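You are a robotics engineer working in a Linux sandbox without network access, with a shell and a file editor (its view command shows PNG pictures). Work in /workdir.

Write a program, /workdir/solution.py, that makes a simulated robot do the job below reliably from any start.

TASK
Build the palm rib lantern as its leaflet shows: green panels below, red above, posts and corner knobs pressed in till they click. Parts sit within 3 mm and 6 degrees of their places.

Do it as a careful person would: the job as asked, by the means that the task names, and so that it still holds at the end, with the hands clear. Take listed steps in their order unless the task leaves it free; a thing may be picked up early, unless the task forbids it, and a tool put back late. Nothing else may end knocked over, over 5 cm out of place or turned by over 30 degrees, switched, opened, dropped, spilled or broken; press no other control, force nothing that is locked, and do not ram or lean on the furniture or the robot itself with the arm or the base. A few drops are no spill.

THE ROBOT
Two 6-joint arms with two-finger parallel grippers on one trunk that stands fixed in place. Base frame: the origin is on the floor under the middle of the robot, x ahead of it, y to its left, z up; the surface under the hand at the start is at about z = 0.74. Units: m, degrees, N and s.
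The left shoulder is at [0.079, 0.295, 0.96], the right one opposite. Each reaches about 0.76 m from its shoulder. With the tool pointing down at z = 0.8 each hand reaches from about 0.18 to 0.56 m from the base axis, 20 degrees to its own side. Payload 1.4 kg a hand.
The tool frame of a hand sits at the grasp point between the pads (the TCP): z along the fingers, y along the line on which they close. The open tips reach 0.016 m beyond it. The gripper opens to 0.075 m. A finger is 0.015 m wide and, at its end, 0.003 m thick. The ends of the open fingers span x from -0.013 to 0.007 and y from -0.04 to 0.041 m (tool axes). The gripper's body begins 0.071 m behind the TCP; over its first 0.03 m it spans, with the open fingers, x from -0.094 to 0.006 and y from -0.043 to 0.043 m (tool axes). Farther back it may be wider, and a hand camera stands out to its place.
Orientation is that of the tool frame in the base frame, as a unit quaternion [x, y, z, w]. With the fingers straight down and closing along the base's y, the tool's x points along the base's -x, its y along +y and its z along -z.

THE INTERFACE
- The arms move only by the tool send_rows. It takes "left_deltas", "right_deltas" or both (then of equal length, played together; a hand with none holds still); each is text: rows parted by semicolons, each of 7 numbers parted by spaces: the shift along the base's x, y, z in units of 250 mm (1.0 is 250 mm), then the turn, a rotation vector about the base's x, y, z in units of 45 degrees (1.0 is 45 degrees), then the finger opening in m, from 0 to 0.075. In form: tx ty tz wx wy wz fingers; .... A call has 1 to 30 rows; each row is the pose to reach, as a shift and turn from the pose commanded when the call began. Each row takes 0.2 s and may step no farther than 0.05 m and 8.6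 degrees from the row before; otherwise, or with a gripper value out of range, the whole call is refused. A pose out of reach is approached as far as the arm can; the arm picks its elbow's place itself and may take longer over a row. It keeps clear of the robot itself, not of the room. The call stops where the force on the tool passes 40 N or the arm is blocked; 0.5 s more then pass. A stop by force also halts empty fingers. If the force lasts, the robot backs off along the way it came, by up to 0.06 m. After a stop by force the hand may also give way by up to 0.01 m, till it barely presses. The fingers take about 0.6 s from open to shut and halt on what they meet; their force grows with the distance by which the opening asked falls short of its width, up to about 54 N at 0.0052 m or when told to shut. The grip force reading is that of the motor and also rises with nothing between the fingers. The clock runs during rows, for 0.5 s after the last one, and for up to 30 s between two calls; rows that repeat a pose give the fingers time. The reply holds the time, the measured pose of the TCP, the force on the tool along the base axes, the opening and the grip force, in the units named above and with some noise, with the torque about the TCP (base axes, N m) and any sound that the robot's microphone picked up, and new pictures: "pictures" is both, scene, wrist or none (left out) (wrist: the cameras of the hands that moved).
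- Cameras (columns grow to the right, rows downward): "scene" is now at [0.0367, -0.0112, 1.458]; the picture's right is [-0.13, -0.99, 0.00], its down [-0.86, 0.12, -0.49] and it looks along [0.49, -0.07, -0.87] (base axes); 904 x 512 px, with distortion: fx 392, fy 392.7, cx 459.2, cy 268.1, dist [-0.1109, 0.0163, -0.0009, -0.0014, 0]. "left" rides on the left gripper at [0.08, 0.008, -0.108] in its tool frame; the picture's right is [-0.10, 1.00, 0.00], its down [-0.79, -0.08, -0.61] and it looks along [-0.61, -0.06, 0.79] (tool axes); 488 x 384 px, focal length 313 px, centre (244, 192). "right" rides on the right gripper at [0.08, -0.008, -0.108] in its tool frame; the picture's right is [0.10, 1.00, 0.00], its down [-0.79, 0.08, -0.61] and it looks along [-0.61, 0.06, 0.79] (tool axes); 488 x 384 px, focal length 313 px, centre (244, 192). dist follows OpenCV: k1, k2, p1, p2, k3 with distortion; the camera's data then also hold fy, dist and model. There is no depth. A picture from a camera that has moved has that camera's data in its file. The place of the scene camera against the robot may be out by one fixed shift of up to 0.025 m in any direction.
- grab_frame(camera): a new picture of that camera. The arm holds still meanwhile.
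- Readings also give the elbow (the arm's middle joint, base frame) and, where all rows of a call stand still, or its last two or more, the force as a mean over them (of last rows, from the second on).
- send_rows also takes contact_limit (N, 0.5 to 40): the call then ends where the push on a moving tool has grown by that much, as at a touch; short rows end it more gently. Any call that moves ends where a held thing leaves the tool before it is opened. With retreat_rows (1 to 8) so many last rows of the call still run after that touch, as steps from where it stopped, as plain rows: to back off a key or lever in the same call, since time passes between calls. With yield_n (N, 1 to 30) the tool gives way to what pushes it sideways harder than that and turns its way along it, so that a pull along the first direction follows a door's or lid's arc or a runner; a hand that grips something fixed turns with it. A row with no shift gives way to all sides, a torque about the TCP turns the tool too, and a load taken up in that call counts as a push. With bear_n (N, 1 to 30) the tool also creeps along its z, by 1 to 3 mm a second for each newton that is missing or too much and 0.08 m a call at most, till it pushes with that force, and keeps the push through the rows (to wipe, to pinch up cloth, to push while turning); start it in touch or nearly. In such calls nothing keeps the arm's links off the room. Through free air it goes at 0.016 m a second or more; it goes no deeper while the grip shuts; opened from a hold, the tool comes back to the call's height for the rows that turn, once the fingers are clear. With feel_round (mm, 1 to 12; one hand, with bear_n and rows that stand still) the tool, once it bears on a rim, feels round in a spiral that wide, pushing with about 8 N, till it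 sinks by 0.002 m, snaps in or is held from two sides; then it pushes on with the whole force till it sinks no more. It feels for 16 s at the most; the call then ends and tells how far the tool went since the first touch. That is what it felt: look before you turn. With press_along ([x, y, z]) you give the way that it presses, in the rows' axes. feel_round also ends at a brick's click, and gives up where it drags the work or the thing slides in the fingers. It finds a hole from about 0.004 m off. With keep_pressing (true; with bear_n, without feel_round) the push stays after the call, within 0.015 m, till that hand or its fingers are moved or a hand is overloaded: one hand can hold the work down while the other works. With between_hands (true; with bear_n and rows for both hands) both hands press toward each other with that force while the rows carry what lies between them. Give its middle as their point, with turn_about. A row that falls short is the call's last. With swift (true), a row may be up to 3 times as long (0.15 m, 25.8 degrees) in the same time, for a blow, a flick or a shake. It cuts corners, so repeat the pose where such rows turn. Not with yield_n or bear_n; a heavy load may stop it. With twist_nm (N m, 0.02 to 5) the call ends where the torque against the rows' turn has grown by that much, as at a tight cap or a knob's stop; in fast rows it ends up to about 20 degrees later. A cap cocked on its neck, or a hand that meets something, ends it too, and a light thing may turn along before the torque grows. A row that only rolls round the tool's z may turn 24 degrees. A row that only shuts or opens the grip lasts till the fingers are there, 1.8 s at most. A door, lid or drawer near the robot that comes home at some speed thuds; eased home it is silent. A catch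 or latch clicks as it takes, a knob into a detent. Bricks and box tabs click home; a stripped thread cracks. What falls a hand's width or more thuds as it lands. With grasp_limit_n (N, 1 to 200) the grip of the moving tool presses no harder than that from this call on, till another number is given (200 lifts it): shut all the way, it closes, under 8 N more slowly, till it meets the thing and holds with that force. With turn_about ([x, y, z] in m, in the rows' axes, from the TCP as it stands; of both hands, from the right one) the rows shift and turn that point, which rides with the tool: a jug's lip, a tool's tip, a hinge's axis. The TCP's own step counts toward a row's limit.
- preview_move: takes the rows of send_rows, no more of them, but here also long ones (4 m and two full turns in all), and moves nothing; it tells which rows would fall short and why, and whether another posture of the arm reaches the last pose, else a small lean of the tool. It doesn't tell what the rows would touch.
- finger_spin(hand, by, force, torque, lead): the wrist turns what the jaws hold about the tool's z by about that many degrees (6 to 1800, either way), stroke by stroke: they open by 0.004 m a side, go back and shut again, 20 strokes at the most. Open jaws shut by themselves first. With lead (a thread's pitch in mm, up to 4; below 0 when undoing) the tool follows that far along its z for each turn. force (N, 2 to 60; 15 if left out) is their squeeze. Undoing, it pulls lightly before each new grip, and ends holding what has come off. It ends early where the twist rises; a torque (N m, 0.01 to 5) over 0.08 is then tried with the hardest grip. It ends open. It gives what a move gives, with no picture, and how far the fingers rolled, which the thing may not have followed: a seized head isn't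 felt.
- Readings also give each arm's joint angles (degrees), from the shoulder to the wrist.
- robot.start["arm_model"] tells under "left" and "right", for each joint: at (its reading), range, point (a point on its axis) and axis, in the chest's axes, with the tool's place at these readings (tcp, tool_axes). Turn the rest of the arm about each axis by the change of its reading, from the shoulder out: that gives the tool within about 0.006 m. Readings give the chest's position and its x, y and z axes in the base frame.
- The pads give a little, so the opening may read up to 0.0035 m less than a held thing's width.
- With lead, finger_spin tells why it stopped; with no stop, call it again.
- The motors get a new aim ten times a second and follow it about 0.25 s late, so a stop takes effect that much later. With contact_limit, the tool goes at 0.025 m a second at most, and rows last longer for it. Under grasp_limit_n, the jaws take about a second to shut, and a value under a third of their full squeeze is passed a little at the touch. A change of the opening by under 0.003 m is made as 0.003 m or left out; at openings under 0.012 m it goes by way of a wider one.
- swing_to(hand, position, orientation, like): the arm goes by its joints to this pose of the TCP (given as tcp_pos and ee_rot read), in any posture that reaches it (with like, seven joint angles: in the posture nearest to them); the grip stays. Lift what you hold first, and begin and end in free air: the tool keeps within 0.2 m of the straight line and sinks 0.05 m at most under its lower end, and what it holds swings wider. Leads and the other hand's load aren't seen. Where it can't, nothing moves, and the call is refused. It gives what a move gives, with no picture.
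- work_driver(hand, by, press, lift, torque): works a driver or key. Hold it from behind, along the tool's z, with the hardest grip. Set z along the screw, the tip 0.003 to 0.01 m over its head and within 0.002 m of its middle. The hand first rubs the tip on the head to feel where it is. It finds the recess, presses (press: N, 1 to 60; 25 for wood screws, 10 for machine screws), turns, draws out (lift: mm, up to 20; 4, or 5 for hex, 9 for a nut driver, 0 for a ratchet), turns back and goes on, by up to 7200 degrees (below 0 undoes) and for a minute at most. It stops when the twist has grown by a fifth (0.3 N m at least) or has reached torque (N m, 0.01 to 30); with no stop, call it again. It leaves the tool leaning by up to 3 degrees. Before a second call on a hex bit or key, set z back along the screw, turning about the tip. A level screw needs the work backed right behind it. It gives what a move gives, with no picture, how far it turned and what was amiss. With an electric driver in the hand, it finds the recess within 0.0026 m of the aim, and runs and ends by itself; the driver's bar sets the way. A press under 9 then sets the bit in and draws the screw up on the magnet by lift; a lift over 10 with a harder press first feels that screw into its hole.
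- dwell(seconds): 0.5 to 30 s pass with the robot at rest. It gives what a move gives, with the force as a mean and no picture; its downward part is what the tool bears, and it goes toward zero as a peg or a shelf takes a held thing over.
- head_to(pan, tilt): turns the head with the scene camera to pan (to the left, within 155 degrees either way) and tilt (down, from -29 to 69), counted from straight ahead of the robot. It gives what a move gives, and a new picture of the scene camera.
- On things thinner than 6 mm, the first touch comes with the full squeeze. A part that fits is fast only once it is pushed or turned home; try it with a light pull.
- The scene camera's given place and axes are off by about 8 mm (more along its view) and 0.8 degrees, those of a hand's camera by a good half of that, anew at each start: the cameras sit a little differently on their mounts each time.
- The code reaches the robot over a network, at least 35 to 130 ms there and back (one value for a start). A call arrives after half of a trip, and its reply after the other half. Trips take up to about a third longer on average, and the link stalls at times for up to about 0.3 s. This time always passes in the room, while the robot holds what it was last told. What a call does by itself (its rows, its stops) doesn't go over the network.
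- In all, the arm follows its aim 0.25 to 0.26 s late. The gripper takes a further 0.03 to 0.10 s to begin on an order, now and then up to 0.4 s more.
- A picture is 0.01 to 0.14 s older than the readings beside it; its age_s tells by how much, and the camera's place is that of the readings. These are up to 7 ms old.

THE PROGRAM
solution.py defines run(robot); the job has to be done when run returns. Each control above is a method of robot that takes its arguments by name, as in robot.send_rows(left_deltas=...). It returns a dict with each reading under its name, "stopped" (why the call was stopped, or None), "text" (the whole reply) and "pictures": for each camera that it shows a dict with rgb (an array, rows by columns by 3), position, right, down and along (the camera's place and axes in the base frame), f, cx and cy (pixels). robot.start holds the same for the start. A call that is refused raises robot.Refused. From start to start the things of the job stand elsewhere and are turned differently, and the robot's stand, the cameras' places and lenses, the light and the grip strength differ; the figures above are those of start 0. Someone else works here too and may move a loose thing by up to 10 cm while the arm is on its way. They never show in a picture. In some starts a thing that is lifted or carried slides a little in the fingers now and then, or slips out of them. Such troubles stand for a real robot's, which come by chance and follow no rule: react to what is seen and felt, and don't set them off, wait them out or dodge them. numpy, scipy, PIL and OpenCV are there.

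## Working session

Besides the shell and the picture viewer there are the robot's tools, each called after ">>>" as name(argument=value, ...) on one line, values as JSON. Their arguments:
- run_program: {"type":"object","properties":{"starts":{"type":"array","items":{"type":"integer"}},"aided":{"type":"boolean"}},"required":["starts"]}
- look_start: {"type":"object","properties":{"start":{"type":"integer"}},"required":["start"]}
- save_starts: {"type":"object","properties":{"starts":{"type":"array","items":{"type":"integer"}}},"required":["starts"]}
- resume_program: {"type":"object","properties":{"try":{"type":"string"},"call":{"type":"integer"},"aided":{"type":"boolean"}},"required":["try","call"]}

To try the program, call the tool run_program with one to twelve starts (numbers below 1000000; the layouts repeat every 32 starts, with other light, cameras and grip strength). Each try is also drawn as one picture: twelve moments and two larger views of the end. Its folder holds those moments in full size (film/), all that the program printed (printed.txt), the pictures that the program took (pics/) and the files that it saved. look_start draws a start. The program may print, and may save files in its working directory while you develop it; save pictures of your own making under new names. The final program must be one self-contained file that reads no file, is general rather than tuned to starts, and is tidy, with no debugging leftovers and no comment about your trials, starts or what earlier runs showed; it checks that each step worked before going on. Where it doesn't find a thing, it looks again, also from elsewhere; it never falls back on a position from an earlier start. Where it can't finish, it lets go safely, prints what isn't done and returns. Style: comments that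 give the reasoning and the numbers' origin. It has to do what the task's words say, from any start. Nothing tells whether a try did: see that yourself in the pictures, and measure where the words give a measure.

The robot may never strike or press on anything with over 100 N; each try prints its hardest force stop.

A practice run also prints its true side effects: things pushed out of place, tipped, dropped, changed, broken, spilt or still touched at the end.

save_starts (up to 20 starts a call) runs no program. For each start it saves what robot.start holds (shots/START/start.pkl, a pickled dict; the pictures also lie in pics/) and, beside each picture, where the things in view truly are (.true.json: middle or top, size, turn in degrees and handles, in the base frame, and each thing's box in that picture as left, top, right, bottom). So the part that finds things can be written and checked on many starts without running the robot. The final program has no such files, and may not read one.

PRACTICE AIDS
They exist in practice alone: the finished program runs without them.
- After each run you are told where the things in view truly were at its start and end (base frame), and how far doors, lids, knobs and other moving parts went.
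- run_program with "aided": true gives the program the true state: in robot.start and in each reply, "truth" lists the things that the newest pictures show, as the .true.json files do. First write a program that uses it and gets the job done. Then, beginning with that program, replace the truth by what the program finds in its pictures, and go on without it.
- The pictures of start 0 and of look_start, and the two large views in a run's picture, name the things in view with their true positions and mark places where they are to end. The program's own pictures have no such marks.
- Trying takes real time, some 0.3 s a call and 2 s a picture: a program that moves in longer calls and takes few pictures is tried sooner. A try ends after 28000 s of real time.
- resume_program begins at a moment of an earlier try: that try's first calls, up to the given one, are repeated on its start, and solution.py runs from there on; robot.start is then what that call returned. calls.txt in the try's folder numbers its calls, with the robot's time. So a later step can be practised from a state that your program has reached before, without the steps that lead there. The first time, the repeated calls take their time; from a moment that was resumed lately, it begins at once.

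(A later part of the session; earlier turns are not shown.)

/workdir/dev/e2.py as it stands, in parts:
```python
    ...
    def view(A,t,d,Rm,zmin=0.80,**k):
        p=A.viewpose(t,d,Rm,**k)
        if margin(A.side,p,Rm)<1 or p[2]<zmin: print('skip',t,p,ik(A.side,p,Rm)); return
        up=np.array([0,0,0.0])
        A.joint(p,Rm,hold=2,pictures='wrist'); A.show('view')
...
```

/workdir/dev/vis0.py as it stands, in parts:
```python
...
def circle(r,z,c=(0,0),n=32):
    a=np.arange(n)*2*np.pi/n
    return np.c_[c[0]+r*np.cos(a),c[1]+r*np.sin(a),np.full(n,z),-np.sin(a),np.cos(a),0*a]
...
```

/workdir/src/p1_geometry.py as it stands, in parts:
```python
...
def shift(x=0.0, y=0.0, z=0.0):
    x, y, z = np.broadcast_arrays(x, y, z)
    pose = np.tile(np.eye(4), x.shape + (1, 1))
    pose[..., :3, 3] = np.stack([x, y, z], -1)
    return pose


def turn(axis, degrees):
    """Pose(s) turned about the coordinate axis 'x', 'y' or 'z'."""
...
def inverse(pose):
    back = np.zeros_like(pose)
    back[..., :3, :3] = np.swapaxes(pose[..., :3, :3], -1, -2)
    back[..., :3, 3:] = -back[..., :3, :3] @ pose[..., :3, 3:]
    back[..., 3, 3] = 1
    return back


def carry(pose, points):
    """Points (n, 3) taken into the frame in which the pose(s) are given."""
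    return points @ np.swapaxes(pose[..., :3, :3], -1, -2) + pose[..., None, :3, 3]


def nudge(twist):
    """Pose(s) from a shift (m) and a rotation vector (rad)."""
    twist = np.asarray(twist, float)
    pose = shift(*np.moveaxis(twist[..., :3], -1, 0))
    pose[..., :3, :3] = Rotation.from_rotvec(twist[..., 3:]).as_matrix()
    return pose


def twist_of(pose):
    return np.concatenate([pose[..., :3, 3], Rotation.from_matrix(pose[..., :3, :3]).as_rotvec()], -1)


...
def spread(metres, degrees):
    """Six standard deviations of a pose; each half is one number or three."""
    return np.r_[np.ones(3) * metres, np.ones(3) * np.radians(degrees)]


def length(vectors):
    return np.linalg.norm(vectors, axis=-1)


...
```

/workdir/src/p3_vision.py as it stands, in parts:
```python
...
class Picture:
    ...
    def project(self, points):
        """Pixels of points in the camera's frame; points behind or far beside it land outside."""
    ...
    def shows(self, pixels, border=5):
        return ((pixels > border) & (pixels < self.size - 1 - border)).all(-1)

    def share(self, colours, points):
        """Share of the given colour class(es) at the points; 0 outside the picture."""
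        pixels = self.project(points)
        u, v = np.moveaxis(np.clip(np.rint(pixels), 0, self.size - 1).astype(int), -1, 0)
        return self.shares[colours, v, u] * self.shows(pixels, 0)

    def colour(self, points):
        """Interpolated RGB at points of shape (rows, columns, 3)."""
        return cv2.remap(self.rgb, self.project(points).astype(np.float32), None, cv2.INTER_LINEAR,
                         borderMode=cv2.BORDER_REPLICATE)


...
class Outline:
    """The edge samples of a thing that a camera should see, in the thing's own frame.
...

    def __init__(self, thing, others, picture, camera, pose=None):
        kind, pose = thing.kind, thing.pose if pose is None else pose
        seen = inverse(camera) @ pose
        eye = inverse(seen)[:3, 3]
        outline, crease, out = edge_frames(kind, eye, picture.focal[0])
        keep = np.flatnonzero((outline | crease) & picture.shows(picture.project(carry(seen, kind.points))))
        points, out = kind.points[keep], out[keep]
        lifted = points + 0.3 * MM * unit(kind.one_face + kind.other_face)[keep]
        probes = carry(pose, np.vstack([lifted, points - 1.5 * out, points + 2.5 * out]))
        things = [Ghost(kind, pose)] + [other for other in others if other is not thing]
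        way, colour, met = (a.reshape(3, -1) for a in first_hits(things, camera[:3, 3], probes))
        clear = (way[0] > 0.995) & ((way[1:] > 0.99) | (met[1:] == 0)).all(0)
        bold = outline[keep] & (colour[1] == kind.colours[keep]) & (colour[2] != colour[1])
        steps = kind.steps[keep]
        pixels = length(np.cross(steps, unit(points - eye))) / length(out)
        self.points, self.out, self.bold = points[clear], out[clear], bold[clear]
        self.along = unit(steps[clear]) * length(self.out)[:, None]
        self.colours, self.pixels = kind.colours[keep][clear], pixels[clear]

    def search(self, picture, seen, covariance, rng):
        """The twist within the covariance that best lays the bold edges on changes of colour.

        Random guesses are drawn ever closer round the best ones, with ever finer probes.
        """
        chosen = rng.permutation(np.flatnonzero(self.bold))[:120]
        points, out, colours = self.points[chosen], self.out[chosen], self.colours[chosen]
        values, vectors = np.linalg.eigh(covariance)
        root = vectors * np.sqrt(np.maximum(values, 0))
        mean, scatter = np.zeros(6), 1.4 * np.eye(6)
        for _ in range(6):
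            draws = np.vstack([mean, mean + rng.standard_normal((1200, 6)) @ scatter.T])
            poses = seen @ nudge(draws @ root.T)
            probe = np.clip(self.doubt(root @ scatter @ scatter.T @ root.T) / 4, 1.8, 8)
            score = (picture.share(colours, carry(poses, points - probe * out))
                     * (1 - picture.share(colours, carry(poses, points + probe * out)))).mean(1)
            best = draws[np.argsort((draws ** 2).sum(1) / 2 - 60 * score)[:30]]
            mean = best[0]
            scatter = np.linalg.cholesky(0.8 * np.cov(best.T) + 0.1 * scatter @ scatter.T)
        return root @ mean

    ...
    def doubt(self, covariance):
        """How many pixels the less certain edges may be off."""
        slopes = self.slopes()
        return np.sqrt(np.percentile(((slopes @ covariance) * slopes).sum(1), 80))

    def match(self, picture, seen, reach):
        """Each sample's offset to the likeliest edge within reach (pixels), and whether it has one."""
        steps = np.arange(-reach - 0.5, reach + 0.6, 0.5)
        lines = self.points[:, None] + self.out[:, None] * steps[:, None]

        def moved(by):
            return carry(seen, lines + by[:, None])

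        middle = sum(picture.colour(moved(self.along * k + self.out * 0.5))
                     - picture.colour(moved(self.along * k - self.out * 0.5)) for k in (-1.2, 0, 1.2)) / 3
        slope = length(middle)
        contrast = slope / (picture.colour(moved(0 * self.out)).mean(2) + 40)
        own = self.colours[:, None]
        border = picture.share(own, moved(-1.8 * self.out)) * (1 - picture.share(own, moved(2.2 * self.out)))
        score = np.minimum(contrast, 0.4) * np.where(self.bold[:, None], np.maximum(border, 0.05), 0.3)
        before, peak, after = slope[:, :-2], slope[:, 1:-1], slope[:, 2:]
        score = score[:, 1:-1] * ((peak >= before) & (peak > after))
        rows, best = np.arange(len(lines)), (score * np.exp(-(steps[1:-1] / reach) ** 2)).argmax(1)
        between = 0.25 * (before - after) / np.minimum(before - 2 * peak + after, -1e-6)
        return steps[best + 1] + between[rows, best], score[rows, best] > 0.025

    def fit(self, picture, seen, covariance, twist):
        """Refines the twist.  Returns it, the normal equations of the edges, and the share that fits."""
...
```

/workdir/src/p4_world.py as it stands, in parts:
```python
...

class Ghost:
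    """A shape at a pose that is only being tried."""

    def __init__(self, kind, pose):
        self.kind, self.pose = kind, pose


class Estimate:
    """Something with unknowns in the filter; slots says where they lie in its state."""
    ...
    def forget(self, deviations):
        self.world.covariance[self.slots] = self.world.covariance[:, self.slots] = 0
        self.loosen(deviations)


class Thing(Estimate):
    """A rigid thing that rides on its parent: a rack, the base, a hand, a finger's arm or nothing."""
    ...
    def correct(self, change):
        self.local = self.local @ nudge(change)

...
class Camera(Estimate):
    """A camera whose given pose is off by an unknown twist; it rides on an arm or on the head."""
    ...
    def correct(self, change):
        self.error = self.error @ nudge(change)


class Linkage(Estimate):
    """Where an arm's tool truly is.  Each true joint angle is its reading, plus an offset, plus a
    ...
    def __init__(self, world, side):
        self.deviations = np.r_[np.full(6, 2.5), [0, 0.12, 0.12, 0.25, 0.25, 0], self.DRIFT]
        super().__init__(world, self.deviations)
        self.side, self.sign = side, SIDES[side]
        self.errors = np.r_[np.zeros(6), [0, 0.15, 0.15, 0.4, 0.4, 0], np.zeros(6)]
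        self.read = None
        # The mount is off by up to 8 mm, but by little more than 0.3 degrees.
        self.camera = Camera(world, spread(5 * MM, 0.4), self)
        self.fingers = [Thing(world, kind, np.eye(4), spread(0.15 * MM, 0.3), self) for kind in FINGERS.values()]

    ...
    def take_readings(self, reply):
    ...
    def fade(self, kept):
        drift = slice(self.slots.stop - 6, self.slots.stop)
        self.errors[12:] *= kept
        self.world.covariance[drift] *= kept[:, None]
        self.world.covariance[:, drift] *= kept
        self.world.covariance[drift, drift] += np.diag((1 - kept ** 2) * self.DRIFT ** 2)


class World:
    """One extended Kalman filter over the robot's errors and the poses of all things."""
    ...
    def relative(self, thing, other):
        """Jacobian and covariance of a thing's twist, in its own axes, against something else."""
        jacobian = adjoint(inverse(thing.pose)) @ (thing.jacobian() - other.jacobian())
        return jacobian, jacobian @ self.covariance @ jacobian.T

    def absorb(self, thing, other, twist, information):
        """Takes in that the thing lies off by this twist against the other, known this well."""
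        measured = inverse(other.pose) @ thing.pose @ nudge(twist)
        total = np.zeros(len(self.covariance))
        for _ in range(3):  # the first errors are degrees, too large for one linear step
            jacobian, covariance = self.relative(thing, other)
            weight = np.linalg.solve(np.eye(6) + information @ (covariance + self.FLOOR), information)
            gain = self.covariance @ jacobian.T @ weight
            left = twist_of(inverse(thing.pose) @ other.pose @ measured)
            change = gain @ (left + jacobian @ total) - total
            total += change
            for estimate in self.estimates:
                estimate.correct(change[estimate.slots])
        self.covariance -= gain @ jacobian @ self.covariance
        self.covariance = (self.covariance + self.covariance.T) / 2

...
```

```bash
cd /workdir/src; python3 - <<'E'
s=open('p4_world.py').read()
i=s.index('    def absorb(')
s=s[:i]+'''    def steer(self, thing, other, twist, information, pull):
        """Moves all estimates to agree with a sighting of the thing, off by about this twist against
        the other.  Returns by how much the covariance may shrink for it."""
        measured = inverse(other.pose) @ thing.pose @ nudge(twist)
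        total = np.zeros(len(self.covariance))
        for _ in range(3):  # the first errors are degrees, too large for one linear step
            jacobian, covariance = self.relative(thing, other)
            gain = self.covariance @ jacobian.T @ np.linalg.inv(np.eye(6) + information @ (covariance + self.FLOOR))
            left = twist_of(inverse(thing.pose) @ other.pose @ measured)
            change = gain @ (pull + information @ (left + jacobian @ total - twist)) - total
            total += change
            for estimate in self.estimates:
                estimate.correct(change[estimate.slots])
        return gain @ information @ (jacobian @ self.covariance)

    def absorb(self, *sighting):
        shrunk = self.covariance - self.steer(*sighting)
        self.covariance = (shrunk + shrunk.T) / 2

    def snapshot(self):
        return self.covariance.copy(), [dict(vars(estimate)) for estimate in self.estimates]

    def restore(self, snapshot):
        self.covariance = snapshot[0].copy()
        for estimate, fields in zip(self.estimates, snapshot[1]):
            vars(estimate).update(fields)

    def observe(self, thing, picture, camera, enough=0.55):
        """Fits a thing in a picture and learns from it if enough of its edges fit.

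        Returns the share that fits, or None if too little of the thing should be in view.
        """
        outline = Outline(thing, self.things, picture, camera.pose)
        if not outline.telling():
            return None
        covariance = self.relative(thing, camera)[1] + self.FLOOR
        seen, twist = inverse(camera.pose) @ thing.pose, np.zeros(6)
        if outline.doubt(covariance) > 1.5 and outline.bold.sum() >= 4:
            twist = outline.search(picture, seen, covariance, self.rng)
            # What hides what is worked out anew, with all else moved as that find suggests.
            before, firm = self.snapshot(), np.linalg.inv(self.FLOOR)
            self.steer(thing, camera, twist, firm, firm @ twist)
            outline = Outline(thing, self.things, picture, camera.pose)
            self.restore(before)
            if not outline.telling():
                return None
        twist, information, pull, share = outline.fit(picture, seen, covariance, twist)
        if twist @ np.linalg.solve(covariance, twist) > 60:  # far beyond what was thought possible
            share = 0.0
        if share >= enough:
            self.absorb(thing, camera, twist, information, pull)
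        return share
'''
s=s.replace("spread(0.15 * MM, 0.3), self) for kind","np.zeros(6), self) for kind")
s=s.replace("        self.errors[12:] *= kept\n","        self.errors = self.errors * np.r_[np.ones(12), kept]\n")
s=s.replace('''class Ghost:
    """A shape at a pose that is only being tried."""

    def __init__(self, kind, pose):
        self.kind, self.pose = kind, pose


''','')
s=s.replace('''        self.camera = Camera(world, spread(5 * MM, 0.4), self)''','''        self.camera = Camera(world, spread(5 * MM, 0.4), self)''')
open('p4_world.py','w').write(s)
s=open('p3_vision.py').read()
s=s.replace('''    def __init__(self, thing, others, picture, camera, pose=None):
        kind, pose = thing.kind, thing.pose if pose is None else pose
''','''    def __init__(self, thing, others, picture, camera):
        kind, pose = thing.kind, thing.pose
''').replace("[Ghost(kind, pose)] +","[thing] +")
s=s.replace('''    def search(self, picture''','''    def telling(self):
        return self.pixels[self.bold].sum() + 0.2 * self.pixels.sum() > 25

    def search(self, picture''')
open('p3_vision.py','w').write(s)
E
cat > /workdir/dev/dbg.py <<'E'


# ---- dev only
np.set_printoptions(precision=2, suppress=True, linewidth=200)
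def overlay(world, picture, camera, things=None, s=2, flip=None, match=True):
    im = cv2.resize(picture.rgb.astype(np.uint8)[..., ::-1], None, fx=s, fy=s, interpolation=cv2.INTER_CUBIC)
    for th in things or world.things:
        o = Outline(th, world.things, picture, camera.pose)
        if not len(o.points): continue
        seen = inverse(camera.pose) @ th.pose
        off, found = o.match(picture, seen, 2)
        uv = picture.project(carry(seen, o.points))
        for p, b, f, d in zip(uv, o.bold, found, off):
            good = f and abs(d) < 1.2
            col = ((0, 255, 0) if good else (0, 0, 255)) if b else ((255, 255, 0) if good else (255, 0, 255))
            cv2.circle(im, tuple((((p + .5) * s - .5) * 16).astype(int)), 10 if s < 3 else 16, col, -1, cv2.LINE_AA, 4)
    if flip is None: flip = camera.arm is not None
    return im[::-1, ::-1].copy() if flip else im
def sheet(ims, cols, name):
    h = max(a.shape[0] for a in ims); w = max(a.shape[1] for a in ims)
    ims = [cv2.copyMakeBorder(a, 0, h - a.shape[0], 0, w - a.shape[1], 0) for a in ims]
    while len(ims) % cols: ims.append(ims[0] * 0)
    cv2.imwrite(name, np.vstack([np.hstack(ims[i:i + cols]) for i in range(0, len(ims), cols)]))
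def mmdeg(t): return np.r_[t[:3] * 1e3, np.degrees(t[3:])]
E
cat > /workdir/dev/load.py <<'E'
import glob,pickle,time,sys
for _f in sorted(glob.glob('/workdir/src/p*.py'))+['/workdir/dev/dbg.py']:
    exec(compile(open(_f).read(),_f,'exec'))
E
cat > /tmp/t1.py <<'E'
exec(open('/workdir/dev/load.py').read())
st=pickle.load(open('/workdir/shots/18/start.pkl','rb'))
L6=pickle.load(open('/workdir/runs/006_start18/log.pkl','rb')); L5=pickle.load(open('/workdir/runs/005_start18/log.pkl','rb'))
W=World(); A={s:Linkage(W,s) for s in SIDES}
def feed(o):
    for a in A.values(): a.take_readings(o)
    out=[]
    for c,d in o.get('pictures',{}).items():
        if c in A:
            p=Picture(d); A[c].camera.given=inverse(A[c].read_pose)@p.given; out.append((p,A[c].camera))
    return out
def add(k,x,y,yaw,s=2*MM): return Thing(W,k,shift(x,y,TABLE)@turn('z',yaw),spread([s,s,0.05*MM],[.02,.02,1 if k.turns else 0]))
base=add(BASE,.366,-.033,-87); frame=add(FRAME,.286,-.494,75); cup=add(CUP,.491,.067,0); candle=add(CANDLE,.393,-.147,0); roof=add(ROOF,.283,-.25,48); knob=add(KNOB,.47,-.18,0)
pr=add(POST_RACK,.45,-.31,0); posts=[Thing(W,POST,s,spread(.3*MM,.3),pr) for s in POST_SLOTS]
ra=add(PANEL_RACK,.36,.205,0); panels=[Thing(W,PANELS[c],s,spread([1*MM,.5*MM,.1*MM],[1,.1,.3]),ra) for s,c in zip(PANEL_SLOTS,[RED,GREEN,GREEN,RED,GREEN,RED,RED,GREEN])]
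if __name__=='__main__':
  ims=[]
  for i,l in enumerate(L6[:66]):
    for p,c in feed(l[4]):
        t=time.time(); b=inverse(c.pose)@(frame if i<19 else base).pose; e=c.arm.errors.copy()
        r=[W.observe(th,p,c) for th in (base,frame)]
        d=mmdeg(twist_of(inverse(b)@inverse(c.pose)@(frame if i<19 else base).pose))
        print(i,c.arm.side,[None if a is None else round(float(a),2) for a in r],d,c.arm.errors[:6],'%.2f'%(time.time()-t))
        if i in (3,25,45,61): ims.append(overlay(W,p,c,s=2))
  for a in A.values(): print(a.errors,mmdeg(twist_of(a.camera.error)))
  sheet(ims,2,'/tmp/a.png')
E
python3 /tmp/t1.py
```

```text
4 right [0.67, 0.95] [13.65 26.7  -7.64  4.05 -1.23 -0.07] [-0.61 -0.39 -0.97 -1.86 -2.25 -0.7 ] 0.32
5 right [None, 0.61] [ 1.45 -4.08  4.51 -0.38  0.1   0.43] [-1.59 -0.27 -1.08 -1.97 -2.54 -1.41] 0.16
6 right [0.44, 1.0] [ 3.   -0.34  0.29  0.16 -0.46 -0.2 ] [-1.26 -0.76 -0.44 -1.86 -2.03 -1.1 ] 0.18
7 right [None, 0.95] [ 0.33 -0.06 -0.7   0.17  0.01  0.18] [-1.27 -1.03 -0.56 -1.8  -2.08 -1.07] 0.16
8 right [None, 0.86] [ 0.05  2.93  0.47  0.6  -0.13  0.04] [-1.07 -0.98 -0.49 -1.98 -2.44 -0.86] 0.16
9 right [0.31, 0.88] [ 0.2   1.52 -0.7   0.25 -0.21 -0.15] [-1.08 -1.11 -0.24 -2.1  -2.6  -0.87] 0.04
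10 right [None, 0.81] [-3.94 -1.95  1.06 -0.07  0.59 -0.11] [-0.77 -0.51  0.5  -2.29 -2.46 -0.6 ] 0.03
11 right [None, 1.0] [ 0.42 -0.56  0.08 -0.03 -0.    0.09] [-0.78 -0.58  0.53 -2.29 -2.49 -0.58] 0.03
12 right [0.14, 0.91] [-1.23 -0.06 -0.13 -0.05  0.11 -0.07] [-0.77 -0.63  0.55 -2.21 -2.43 -0.61] 0.04
13 right [None, 0.94] [ 0.91 -0.21  0.2   0.08  0.09  0.12] [-0.86 -0.82  0.66 -2.28 -2.44 -0.68] 0.02
14 right [None, 0.99] [ 0.24  0.91 -0.07  0.18  0.01  0.06] [-0.88 -0.84  0.63 -2.3  -2.43 -0.71] 0.03
15 right [None, 0.89] [-0.31 -0.21 -0.03 -0.05  0.05 -0.11] [-0.89 -0.84  0.62 -2.32 -2.46 -0.71] 0.03
16 right [None, 0.96] [-0.29 -0.38 -0.   -0.02  0.07  0.1 ] [-0.88 -0.88  0.64 -2.33 -2.45 -0.69] 0.04
17 right [0.54, 0.96] [-0.18  0.78  0.05  0.07 -0.07 -0.18] [-0.88 -0.93  0.7  -2.36 -2.48 -0.69] 0.04
20 right [0.78, None] [-5.24  2.93  0.56 -0.03  0.35  0.37] [-0.96 -0.91  0.72 -2.37 -2.43 -0.63] 0.15
21 right [0.8, None] [-0.55  1.33  0.44  0.06  0.23 -0.3 ] [-0.92 -0.81  0.57 -2.3  -2.43 -0.61] 0.03
22 right [0.93, None] [ 0.39  0.4   0.2   0.    0.07 -0.06] [-0.89 -0.76  0.54 -2.27 -2.43 -0.62] 0.03
23 right [0.99, None] [ 0.15 -0.03  0.73  0.    0.03  0.04] [-0.88 -0.87  0.43 -2.37 -2.41 -0.61] 0.02
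24 right [0.97, None] [-0.45  0.54  0.72  0.04  0.16  0.  ] [-0.87 -0.88  0.39 -2.35 -2.41 -0.65] 0.03
25 right [0.75, None] [-1.68 -0.39  0.83  0.01  0.25  0.13] [-0.87 -0.78  0.38 -2.3  -2.4  -0.67] 0.03
26 right [0.8, None] [-1.03  0.52  0.18  0.07  0.09  0.1 ] [-0.87 -0.76  0.34 -2.27 -2.41 -0.66] 0.03
27 right [0.79, None] [-1.01 -0.22 -0.02  0.    0.06  0.12] [-0.88 -0.72  0.3  -2.24 -2.41 -0.67] 0.03
28 right [1.0, None] [-0.21 -0.08  0.2  -0.04  0.02  0.02] [-0.87 -0.75  0.28 -2.23 -2.4  -0.67] 0.03
29 right [0.99, None] [-0.32  1.61  0.64  0.14  0.05  0.01] [-0.86 -0.8   0.47 -2.29 -2.39 -0.69] 0.03
30 right [0.79, None] [-0.57 -1.09  0.04 -0.15 -0.01  0.17] [-0.85 -0.85  0.42 -2.32 -2.36 -0.7 ] 0.03
31 right [0.88, None] [-0.52  0.09  0.04  0.04  0.02  0.11] [-0.86 -0.84  0.41 -2.31 -2.36 -0.7 ] 0.03
32 right [0.89, None] [ 0.47  0.47  0.22  0.01  0.   -0.1 ] [-0.85 -0.86  0.37 -2.31 -2.35 -0.7 ] 0.03
33 right [0.86, None] [-1.05  0.21  0.14  0.07  0.07  0.11] [-0.86 -0.85  0.35 -2.29 -2.36 -0.71] 0.03
34 right [0.94, None] [-0.44  0.55  0.27  0.06  0.05  0.01] [-0.85 -0.85  0.33 -2.28 -2.36 -0.71] 0.03
35 right [0.7, None] [-1.47 -0.22 -0.06 -0.01  0.07  0.17] [-0.86 -0.84  0.33 -2.28 -2.36 -0.68] 0.02
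36 right [0.54, None] [ 0.  0.  0. -0.  0.  0.] [-0.86 -0.84  0.33 -2.28 -2.36 -0.68] 0.02
37 right [1.0, None] [-1.52 -0.9   0.53 -0.02  0.09  0.21] [-0.87 -0.86  0.3  -2.3  -2.34 -0.68] 0.03
41 left [0.82, None] [ -8.01 -11.68 -14.42  -3.1    0.06   1.56] [ 1.19 -0.77 -0.97 -0.21  1.97 -1.22] 0.16
42 left [1.0, 0.94] [12.09 -3.62 -1.55  0.45  0.02  0.1 ] [ 0.09 -0.3  -1.45  0.77  1.53 -2.2 ] 0.23
43 left [0.96, None] [ 0.43  0.82  0.94  0.09 -0.03  0.01] [ 0.06 -0.39 -1.44  0.61  1.49 -2.25] 0.03
44 left [0.97, 1.0] [ 0.04 -0.95 -1.22 -0.    0.14  0.  ] [-0.03 -0.33 -1.79  0.56  1.39 -2.35] 0.07
45 left [0.93, None] [-0.51 -3.83 -1.06 -0.18  0.04 -0.22] [-0.1   0.21 -1.49 -0.05  1.41 -2.22] 0.21
46 left [1.0, None] [-1.36  0.02 -0.39 -0.08  0.01  0.08] [-0.09  0.17 -1.6  -0.05  1.44 -2.13] 0.03
47 left [1.0, 1.0] [ 1.57 -1.81 -0.   -0.09 -0.08 -0.2 ] [-0.14  0.21 -1.7  -0.08  1.43 -2.17] 0.06
48 left [0.84, 0.82] [ 1.92 -1.01  0.69 -0.05 -0.17 -0.04] [-0.17  0.05 -1.49 -0.04  1.46 -2.14] 0.05
49 left [0.76, 1.0] [ 0.19  0.51  0.36 -0.07 -0.17  0.17] [-0.17  0.16 -1.58 -0.04  1.47 -2.17] 0.05
50 left [0.99, 0.99] [-0.5  -0.05 -0.33 -0.08  0.02  0.08] [-0.17  0.1  -1.58 -0.04  1.46 -2.18] 0.05
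51 left [0.82, None] [ 0.57 -1.09 -0.11 -0.09 -0.02 -0.12] [-0.17  0.13 -1.59 -0.02  1.49 -2.18] 0.03
52 left [0.77, None] [ 1.58 -0.07  0.11  0.06 -0.17 -0.18] [-0.16  0.14 -1.47  0.02  1.5  -2.15] 0.03
53 left [0.76, None] [-0.46  1.33  0.09  0.08 -0.01  0.09] [-0.16  0.16 -1.55  0.07  1.49 -2.16] 0.03
54 left [1.0, None] [ 3.04 -0.93  1.32  0.14 -0.33 -0.23] [-0.24 -0.11 -1.5   0.13  1.46 -2.18] 0.03
55 left [0.92, 1.0] [-0.53  0.38  0.3   0.01 -0.03  0.09] [-0.24 -0.09 -1.39  0.06  1.46 -2.18] 0.04
56 left [0.75, None] [-0.42  0.5  -0.36 -0.03  0.    0.09] [-0.23 -0.07 -1.42  0.07  1.47 -2.17] 0.03
57 left [0.78, None] [ 0.64 -0.05  0.55  0.03 -0.08 -0.07] [-0.23 -0.02 -1.31  0.08  1.48 -2.17] 0.03
58 left [0.94, 0.96] [ 0.39 -2.14 -0.13 -0.16 -0.05 -0.18] [-0.25 -0.13 -1.07 -0.06  1.49 -2.09] 0.05
60 left [0.96, None] [-2.17  1.36 -0.99  0.03  0.18  0.17] [-0.28 -0.18 -1.2  -0.04  1.47 -2.11] 0.03
61 left [0.96, None] [ 0.06 -0.4  -0.08 -0.01  0.01 -0.06] [-0.28 -0.18 -1.22 -0.04  1.46 -2.1 ] 0.03
62 left [0.95, None] [-0.01 -0.02 -0.01  0.   -0.   -0.01] [-0.28 -0.17 -1.22 -0.04  1.46 -2.09] 0.03
63 left [0.93, None] [-0.03 -0.02 -0.03  0.   -0.   -0.01] [-0.28 -0.16 -1.23 -0.04  1.46 -2.09] 0.03
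64 left [0.93, None] [-0.02 -0.04 -0.02  0.   -0.   -0.01] [-0.28 -0.16 -1.23 -0.05  1.46 -2.08] 0.03
65 left [0.94, None] [-0.01 -0.04 -0.02  0.   -0.   -0.01] [-0.28 -0.15 -1.24 -0.05  1.46 -2.08] 0.03
[-0.28 -0.15 -1.24 -0.05  1.46 -2.08  0.    0.04  0.23  0.42  0.27  0.    0.14 -0.05 -0.04 -0.01 -0.13  0.05] [ 0.08 -4.79 -8.15 -0.08 -0.23 -0.12]
[-0.38 -0.64  0.06 -2.22 -2.34 -0.63  0.    0.06  0.06  0.63  0.34  0.   -0.    0.    0.   -0.    0.    0.  ] [-2.4  -0.24  4.67  0.07  0.16  0.19]
```

View /tmp/a.png

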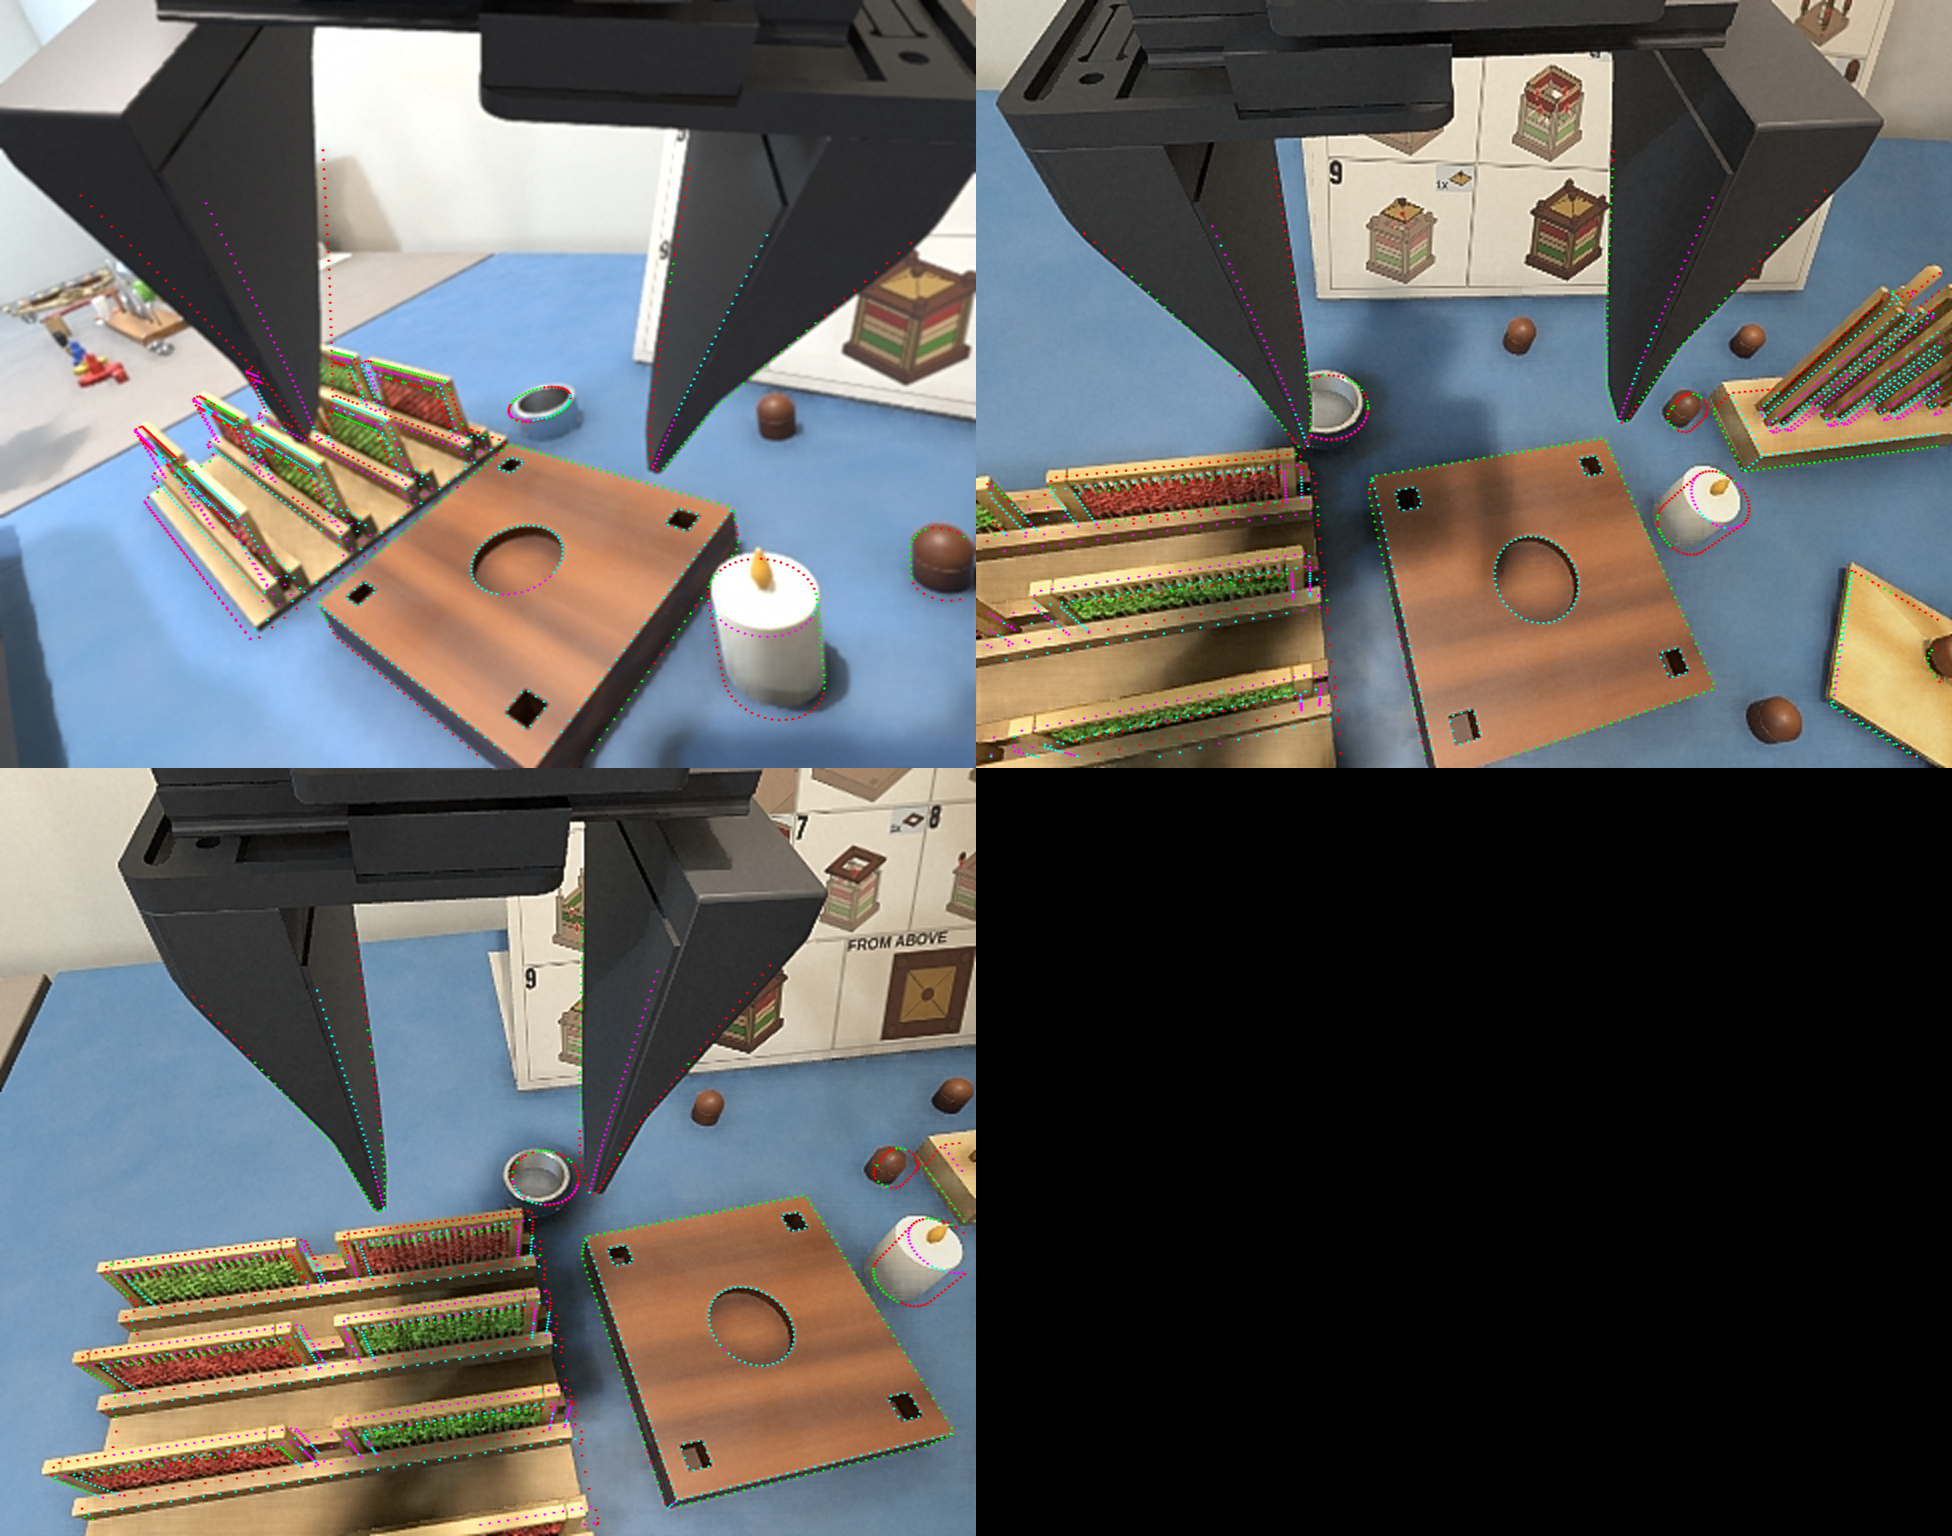

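```bash
cd /workdir/src; python3 - <<'E'
s=open('p3_vision.py').read()
s=s.replace('''        self.colours, self.pixels = kind.colours[keep][clear], pixels[clear]
''','''        self.colours, self.pixels = kind.colours[keep][clear], pixels[clear]
        self.behind = np.where(colour[2] < 0, BLUE, colour[2])[clear]
''')
s=s.replace('''        points, out, colours = self.points[chosen], self.out[chosen], self.colours[chosen]
''','''        points, out = self.points[chosen], self.out[chosen]
''')
s=s.replace('''            score = (picture.share(colours, carry(poses, points - probe * out))
                     * (1 - picture.share(colours, carry(poses, points + probe * out)))).mean(1)
''','''            score = picture.border(self.colours[chosen], self.behind[chosen], carry(poses, points - probe * out),
                                   carry(poses, points + probe * out)).mean(1)
''')
s=s.replace('''        own = self.colours[:, None]
        border = picture.share(own, moved(-1.8 * self.out)) * (1 - picture.share(own, moved(2.2 * self.out)))
''','''        border = picture.border(self.colours[:, None], self.behind[:, None], moved(-1.8 * self.out), moved(2.2 * self.out))
''')
i=s.index('    def share(self, colours'); j=s.index('    def colour(self')
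s=s[:i]+'''    def shares_at(self, points, *colours):
        """The shares of the given colour classes at the points; 0 outside the picture."""
        pixels = self.project(points)
        u, v = np.moveaxis(np.clip(np.rint(pixels), 0, self.size - 1).astype(int), -1, 0)
        shown = self.shows(pixels, 0)
        return [self.shares[colour, v, u] * shown for colour in colours]

    def border(self, own, behind, inner, outer):
        """How much the pairs of points look like a thing of one class ending before another.

        Deep shade takes the colour out of wood, so the end of the background counts as well.
        """
        own_in, behind_in = self.shares_at(inner, own, behind)
        own_out, behind_out = self.shares_at(outer, own, behind)
        return np.maximum(own_in * (1 - own_out), 0.6 * behind_out * (1 - behind_in))

'''+s[j:]
open('p3_vision.py','w').write(s)
E
cat > /tmp/f2.py <<'E'
exec(open('/workdir/dev/load.py').read())
from scipy.optimize import least_squares
L6=pickle.load(open('/workdir/runs/006_start18/log.pkl','rb'))
items=[]
for n in range(32):
    st=pickle.load(open(f'/workdir/shots/{n}/start.pkl','rb'))
    for s in SIDES: items.append(((n,s),st))
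for i in (60,61,62,63,64): items.append(((18,'left'),L6[i][4]))
data=[]; keys={}; mounts=[]; ims=[]
for key,o in items:
    s=key[1]; W=World(); a=Linkage(W,s); a.take_readings(o); p=Picture(o['pictures'][s]); a.camera.given=inverse(a.read_pose)@p.given
    if key in keys: a.camera.error=nudge(mounts[keys[key]]); a.camera.forget(spread(1*MM,.1))
    r=[W.observe(f,p,a.camera,.3) for f in a.fingers]
    if key not in keys: keys[key]=len(mounts); mounts.append(twist_of(a.camera.error))
    if min(r)<.4: print(key,r); ims.append(overlay(W,p,a.camera,s=1)); continue
    for sd,f in zip(FINGERS,a.fingers):
        ol=Outline(f,W.things,p,a.camera.pose); seen=inverse(a.camera.pose)@f.pose
        off,found=ol.match(p,seen,4); k=found&ol.bold
        data.append((keys[key],a.camera.given,sd,a.opening,p.project(carry(seen,ol.points+ol.out*off[:,None]))[k],ol.points[k],s))
pickle.dump((data,mounts,keys),open('/tmp/f2.pkl','wb'))
if ims: sheet(ims[:8],4,'/tmp/a.png')
M=np.array([mmdeg(m) for m in mounts]); print(M.mean(0),M.std(0))
E
python3 /tmp/f2.py
cat > /tmp/f3.py <<'E'
exec(open('/workdir/dev/load.py').read())
from scipy.optimize import least_squares
data,mounts,keys=pickle.load(open('/tmp/f2.pkl','rb'))
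def lines(x):
    e0,e1,e2,z1,o0,o1,o2,f0,f1,f2,i0,i1,i2=x
    return np.array([[[e0,o0,16],[e1,o1,z1]],[[e1,o1,z1],[e2,o2,-50]],[[e0,i0,16],[e0,o0,16]],[[e0,i0,16],[f0,i0,16]],[[f0,i0,16],[f1,i1,z1]],[[f1,i1,z1],[f2,i2,-50]]])*MM
x0=np.array([5,5,5,-8,2,6.6,22,-7,-25,-57,0,.4,2.6])
def dist(x,m,d):
    k,G,sd,g,uv,pts,s=d
    Lq=lines(x)*[1,sd,1]+[0,sd*g/2,0]; P=carry(inverse(G@nudge(m)),Lq.reshape(-1,3)); U=(P[:,:2]/P[:,2:]*313.2+[243.5,191.5]).reshape(-1,2,2)
    t=U[:,1]-U[:,0]; Ln=length(t); t=t/Ln[:,None]; r=uv[:,None]-U[None,:,0]
    al=(r*t).sum(2); pe=r[...,0]*t[:,1]-r[...,1]*t[:,0]; ex=np.maximum(np.maximum(-al,al-Ln),0)
    i=np.hypot(pe,ex).argmin(1); return pe[np.arange(len(uv)),i]*sd,i
N=len(mounts); sig=spread(5*MM,.3)
def res(v):
    x=v[:13]; m=v[13:].reshape(N,6)*sig
    return np.concatenate([dist(x,m[d[0]],d)[0]*.5 for d in data]+[v[13:]*.3,(x-x0)*[1,.2,.2,.1,.1,.1,.1,.1,.1,.1,3,1,1]*1.0])
from scipy.sparse import lil_matrix
v=np.r_[x0,(np.array(mounts)/sig).ravel()]; S=lil_matrix((len(res(v)),len(v))); r=0
for d in data: n=len(d[4]); S[r:r+n,:13]=1; S[r:r+n,13+6*d[0]:19+6*d[0]]=1; r+=n
for i in range(6*N): S[r+i,13+i]=1
S[r+6*N:,:13]=1
o=least_squares(res,v,jac_sparsity=S,loss='soft_l1',f_scale=.3,max_nfev=40)
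x=o.x[:13]; m=o.x[13:].reshape(N,6)*sig; print(x)
for s in SIDES:
    M=np.array([mmdeg(m[k]) for key,k in keys.items() if key[1]==s]); G=data[[d[6] for d in data].index(s)][1]; print(s,M.mean(0),M.std(0),'tool',G[:3,:3]@M.mean(0)[:3])
    for sd in (1,-1):
        R=[dist(x,m[d[0]],d) for d in data if d[2]==sd and d[6]==s]; e=np.concatenate([a for a,b in R]); i=np.concatenate([b for a,b in R])
        print('  ',sd,[(int((i==j).sum()),round(float(np.median(e[i==j])),2),round(float(np.median(abs(e[i==j]))),2)) for j in range(6) if (i==j).any()])
print([mmdeg(m[keys[18,s]]) for s in SIDES])
E
python3 /tmp/f3.py
```

```text
[-0.14  1.22  1.31  0.22  0.19 -0.38] [3.33 2.89 6.12 0.21 0.35 0.26]
[  5.25   4.97   6.    -9.93   2.66   7.42  22.63  -7.26 -28.61 -62.54   0.14   0.45   2.97]
left [ 1.42 -1.08  1.88  0.19 -0.01 -0.05] [3.33 3.   6.15 0.23 0.2  0.26] tool [-0.44  1.38  2.15]
   1 [(510, 0.22, 0.23), (772, 0.37, 0.39), (85, 0.37, 0.48), (224, -0.41, 0.41), (622, -0.15, 0.27), (374, 0.15, 0.2)]
   -1 [(492, 0.57, 0.58), (775, 0.58, 0.59), (80, 0.45, 0.46), (221, -0.3, 0.39), (644, 0.07, 0.27), (369, 0.18, 0.27)]
right [-0.81 -0.05  3.22  0.14  0.08 -0.17] [2.9  2.54 6.49 0.28 0.26 0.25] tool [-2.   -0.62  2.58]
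   1 [(429, 0.28, 0.29), (663, 0.4, 0.4), (70, 0.21, 0.37), (205, -0.56, 0.56), (559, -0.12, 0.2), (322, 0.01, 0.18)]
   -1 [(426, 0.52, 0.52), (665, 0.52, 0.52), (62, 0.09, 0.37), (191, 0.0, 0.15), (570, 0.06, 0.23), (328, 0.23, 0.27)]
[array([ 0.02, -5.05, -7.08,  0.21, -0.08, -0.27]), array([-2.82,  0.91,  7.66,  0.25, -0.07,  0.14])]
```

```bash
cd /workdir; cat > /tmp/f3.py <<'E'
exec(open('/workdir/dev/load.py').read())
data,mounts,keys=pickle.load(open('/tmp/f2.pkl','rb'))
def lines(x):
    e0,z0,z1,o0,o1,o2,f0,f1,f2,i0,i1,i2=x; e1=e2=e0
    return np.array([[[e0,o0,z0],[e1,o1,z1]],[[e1,o1,z1],[e2,o2,-50]],[[e0,i0,z0],[e0,o0,z0]],[[e0,i0,z0],[f0,i0,z0]],[[f0,i0,z0],[f1,i1,z1]],[[f1,i1,z1],[f2,i2,-50]]])*MM
x0=np.array([5,16,-8,2,6.6,22,-7,-25,-57,0,.4,2.6]); K=len(x0)
def dist(x,m,d):
    k,G,sd,g,uv,pts,s=d
    Lq=lines(x)*[1,sd,1]+[0,sd*g/2,0]; P=carry(inverse(G@nudge(m)),Lq.reshape(-1,3)); U=(P[:,:2]/P[:,2:]*313.2+[243.5,191.5]).reshape(-1,2,2)
    t=U[:,1]-U[:,0]; Ln=length(t); t=t/Ln[:,None]; r=uv[:,None]-U[None,:,0]
    al=(r*t).sum(2); pe=r[...,0]*t[:,1]-r[...,1]*t[:,0]; ex=np.maximum(np.maximum(-al,al-Ln),0)
    i=np.hypot(pe,ex).argmin(1); return pe[np.arange(len(uv)),i]*sd,i
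N=len(mounts); sig=spread([3*MM,3*MM,6*MM],.25); x=x0*1.; m=np.array(mounts)/sig
pw=np.array([.1,.1,.1,.1,.1,.1,.1,.1,.1,10,2,2])**2
for it in range(25):
    H=np.diag(np.r_[pw,np.ones(6*N)]); b=-H@np.r_[x-x0,m.ravel()]
    for d in data:
        k=d[0]; r=dist(x,m[k]*sig,d)[0]
        J=np.array([(dist(x+1e-4*e[:K],(m[k]+1e-4*e[K:])*sig,d)[0]-r)/1e-4 for e in np.eye(K+6)]).T; J[abs(J).max(1)>100]=0
        w=2/(1+(r/.5)**2); idx=np.r_[:K,K+6*k:K+6*k+6]; H[np.ix_(idx,idx)]+=J.T*w@J; b[idx]-=J.T*w@r
    s=np.linalg.solve(H,b); x=x+s[:K]; m=m+s[K:].reshape(N,6)
print(x,np.sqrt(np.diag(np.linalg.inv(H)))[:K]); m=m*sig
for s in SIDES:
    M=np.array([mmdeg(m[k]) for key,k in keys.items() if key[1]==s]); G=data[[d[6] for d in data].index(s)][1]; print(s,M.mean(0),M.std(0),'tool',G[:3,:3]@M.mean(0)[:3])
    for sd in (1,-1):
        R=[dist(x,m[d[0]],d) for d in data if d[2]==sd and d[6]==s]; e=np.concatenate([a for a,b in R]); i=np.concatenate([b for a,b in R])
        print('  ',sd,[(int((i==j).sum()),round(float(np.median(e[i==j])),2),round(float(np.median(abs(e[i==j]))),2)) for j in range(6) if (i==j).any()])
print([mmdeg(m[keys[18,s]]) for s in SIDES])
E
python3 /tmp/f3.py
```

```text
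[  6.33  13.23 -13.41   2.81   7.53  22.8   -5.96 -28.84 -62.06   0.01   0.74   3.43] [0.54 0.64 0.64 0.04 0.05 0.27 0.55 0.6  1.29 0.04 0.06 0.2 ]
left [ 1.43 -0.61 -1.02  0.   -0.04 -0.07] [3.24 3.05 6.22 0.21 0.13 0.24] tool [ 0.96  1.54 -0.44]
   1 [(511, -0.04, 0.14), (772, -0.02, 0.09), (81, 0.04, 0.34), (224, 0.02, 0.17), (640, -0.05, 0.22), (359, 0.11, 0.15)]
   -1 [(504, 0.04, 0.09), (762, 0.0, 0.08), (82, 0.1, 0.32), (220, -0.04, 0.13), (663, -0.08, 0.24), (350, 0.04, 0.17)]
right [-0.33  0.49  0.35 -0.   -0.03 -0.05] [2.97 2.6  6.51 0.24 0.16 0.22] tool [-0.63 -0.27 -0.02]
   1 [(432, -0.03, 0.1), (660, -0.01, 0.07), (72, -0.13, 0.37), (202, -0.01, 0.08), (575, -0.03, 0.18), (307, 0.06, 0.16)]
   -1 [(439, 0.06, 0.08), (645, -0.0, 0.06), (69, 0.06, 0.32), (191, 0.04, 0.13), (598, -0.11, 0.23), (300, 0.04, 0.13)]
[array([  0.4 ,  -4.68, -10.  ,  -0.17,  -0.15,  -0.2 ]), array([-3.15,  1.49,  5.  ,  0.17,  0.14,  0.22])]
```

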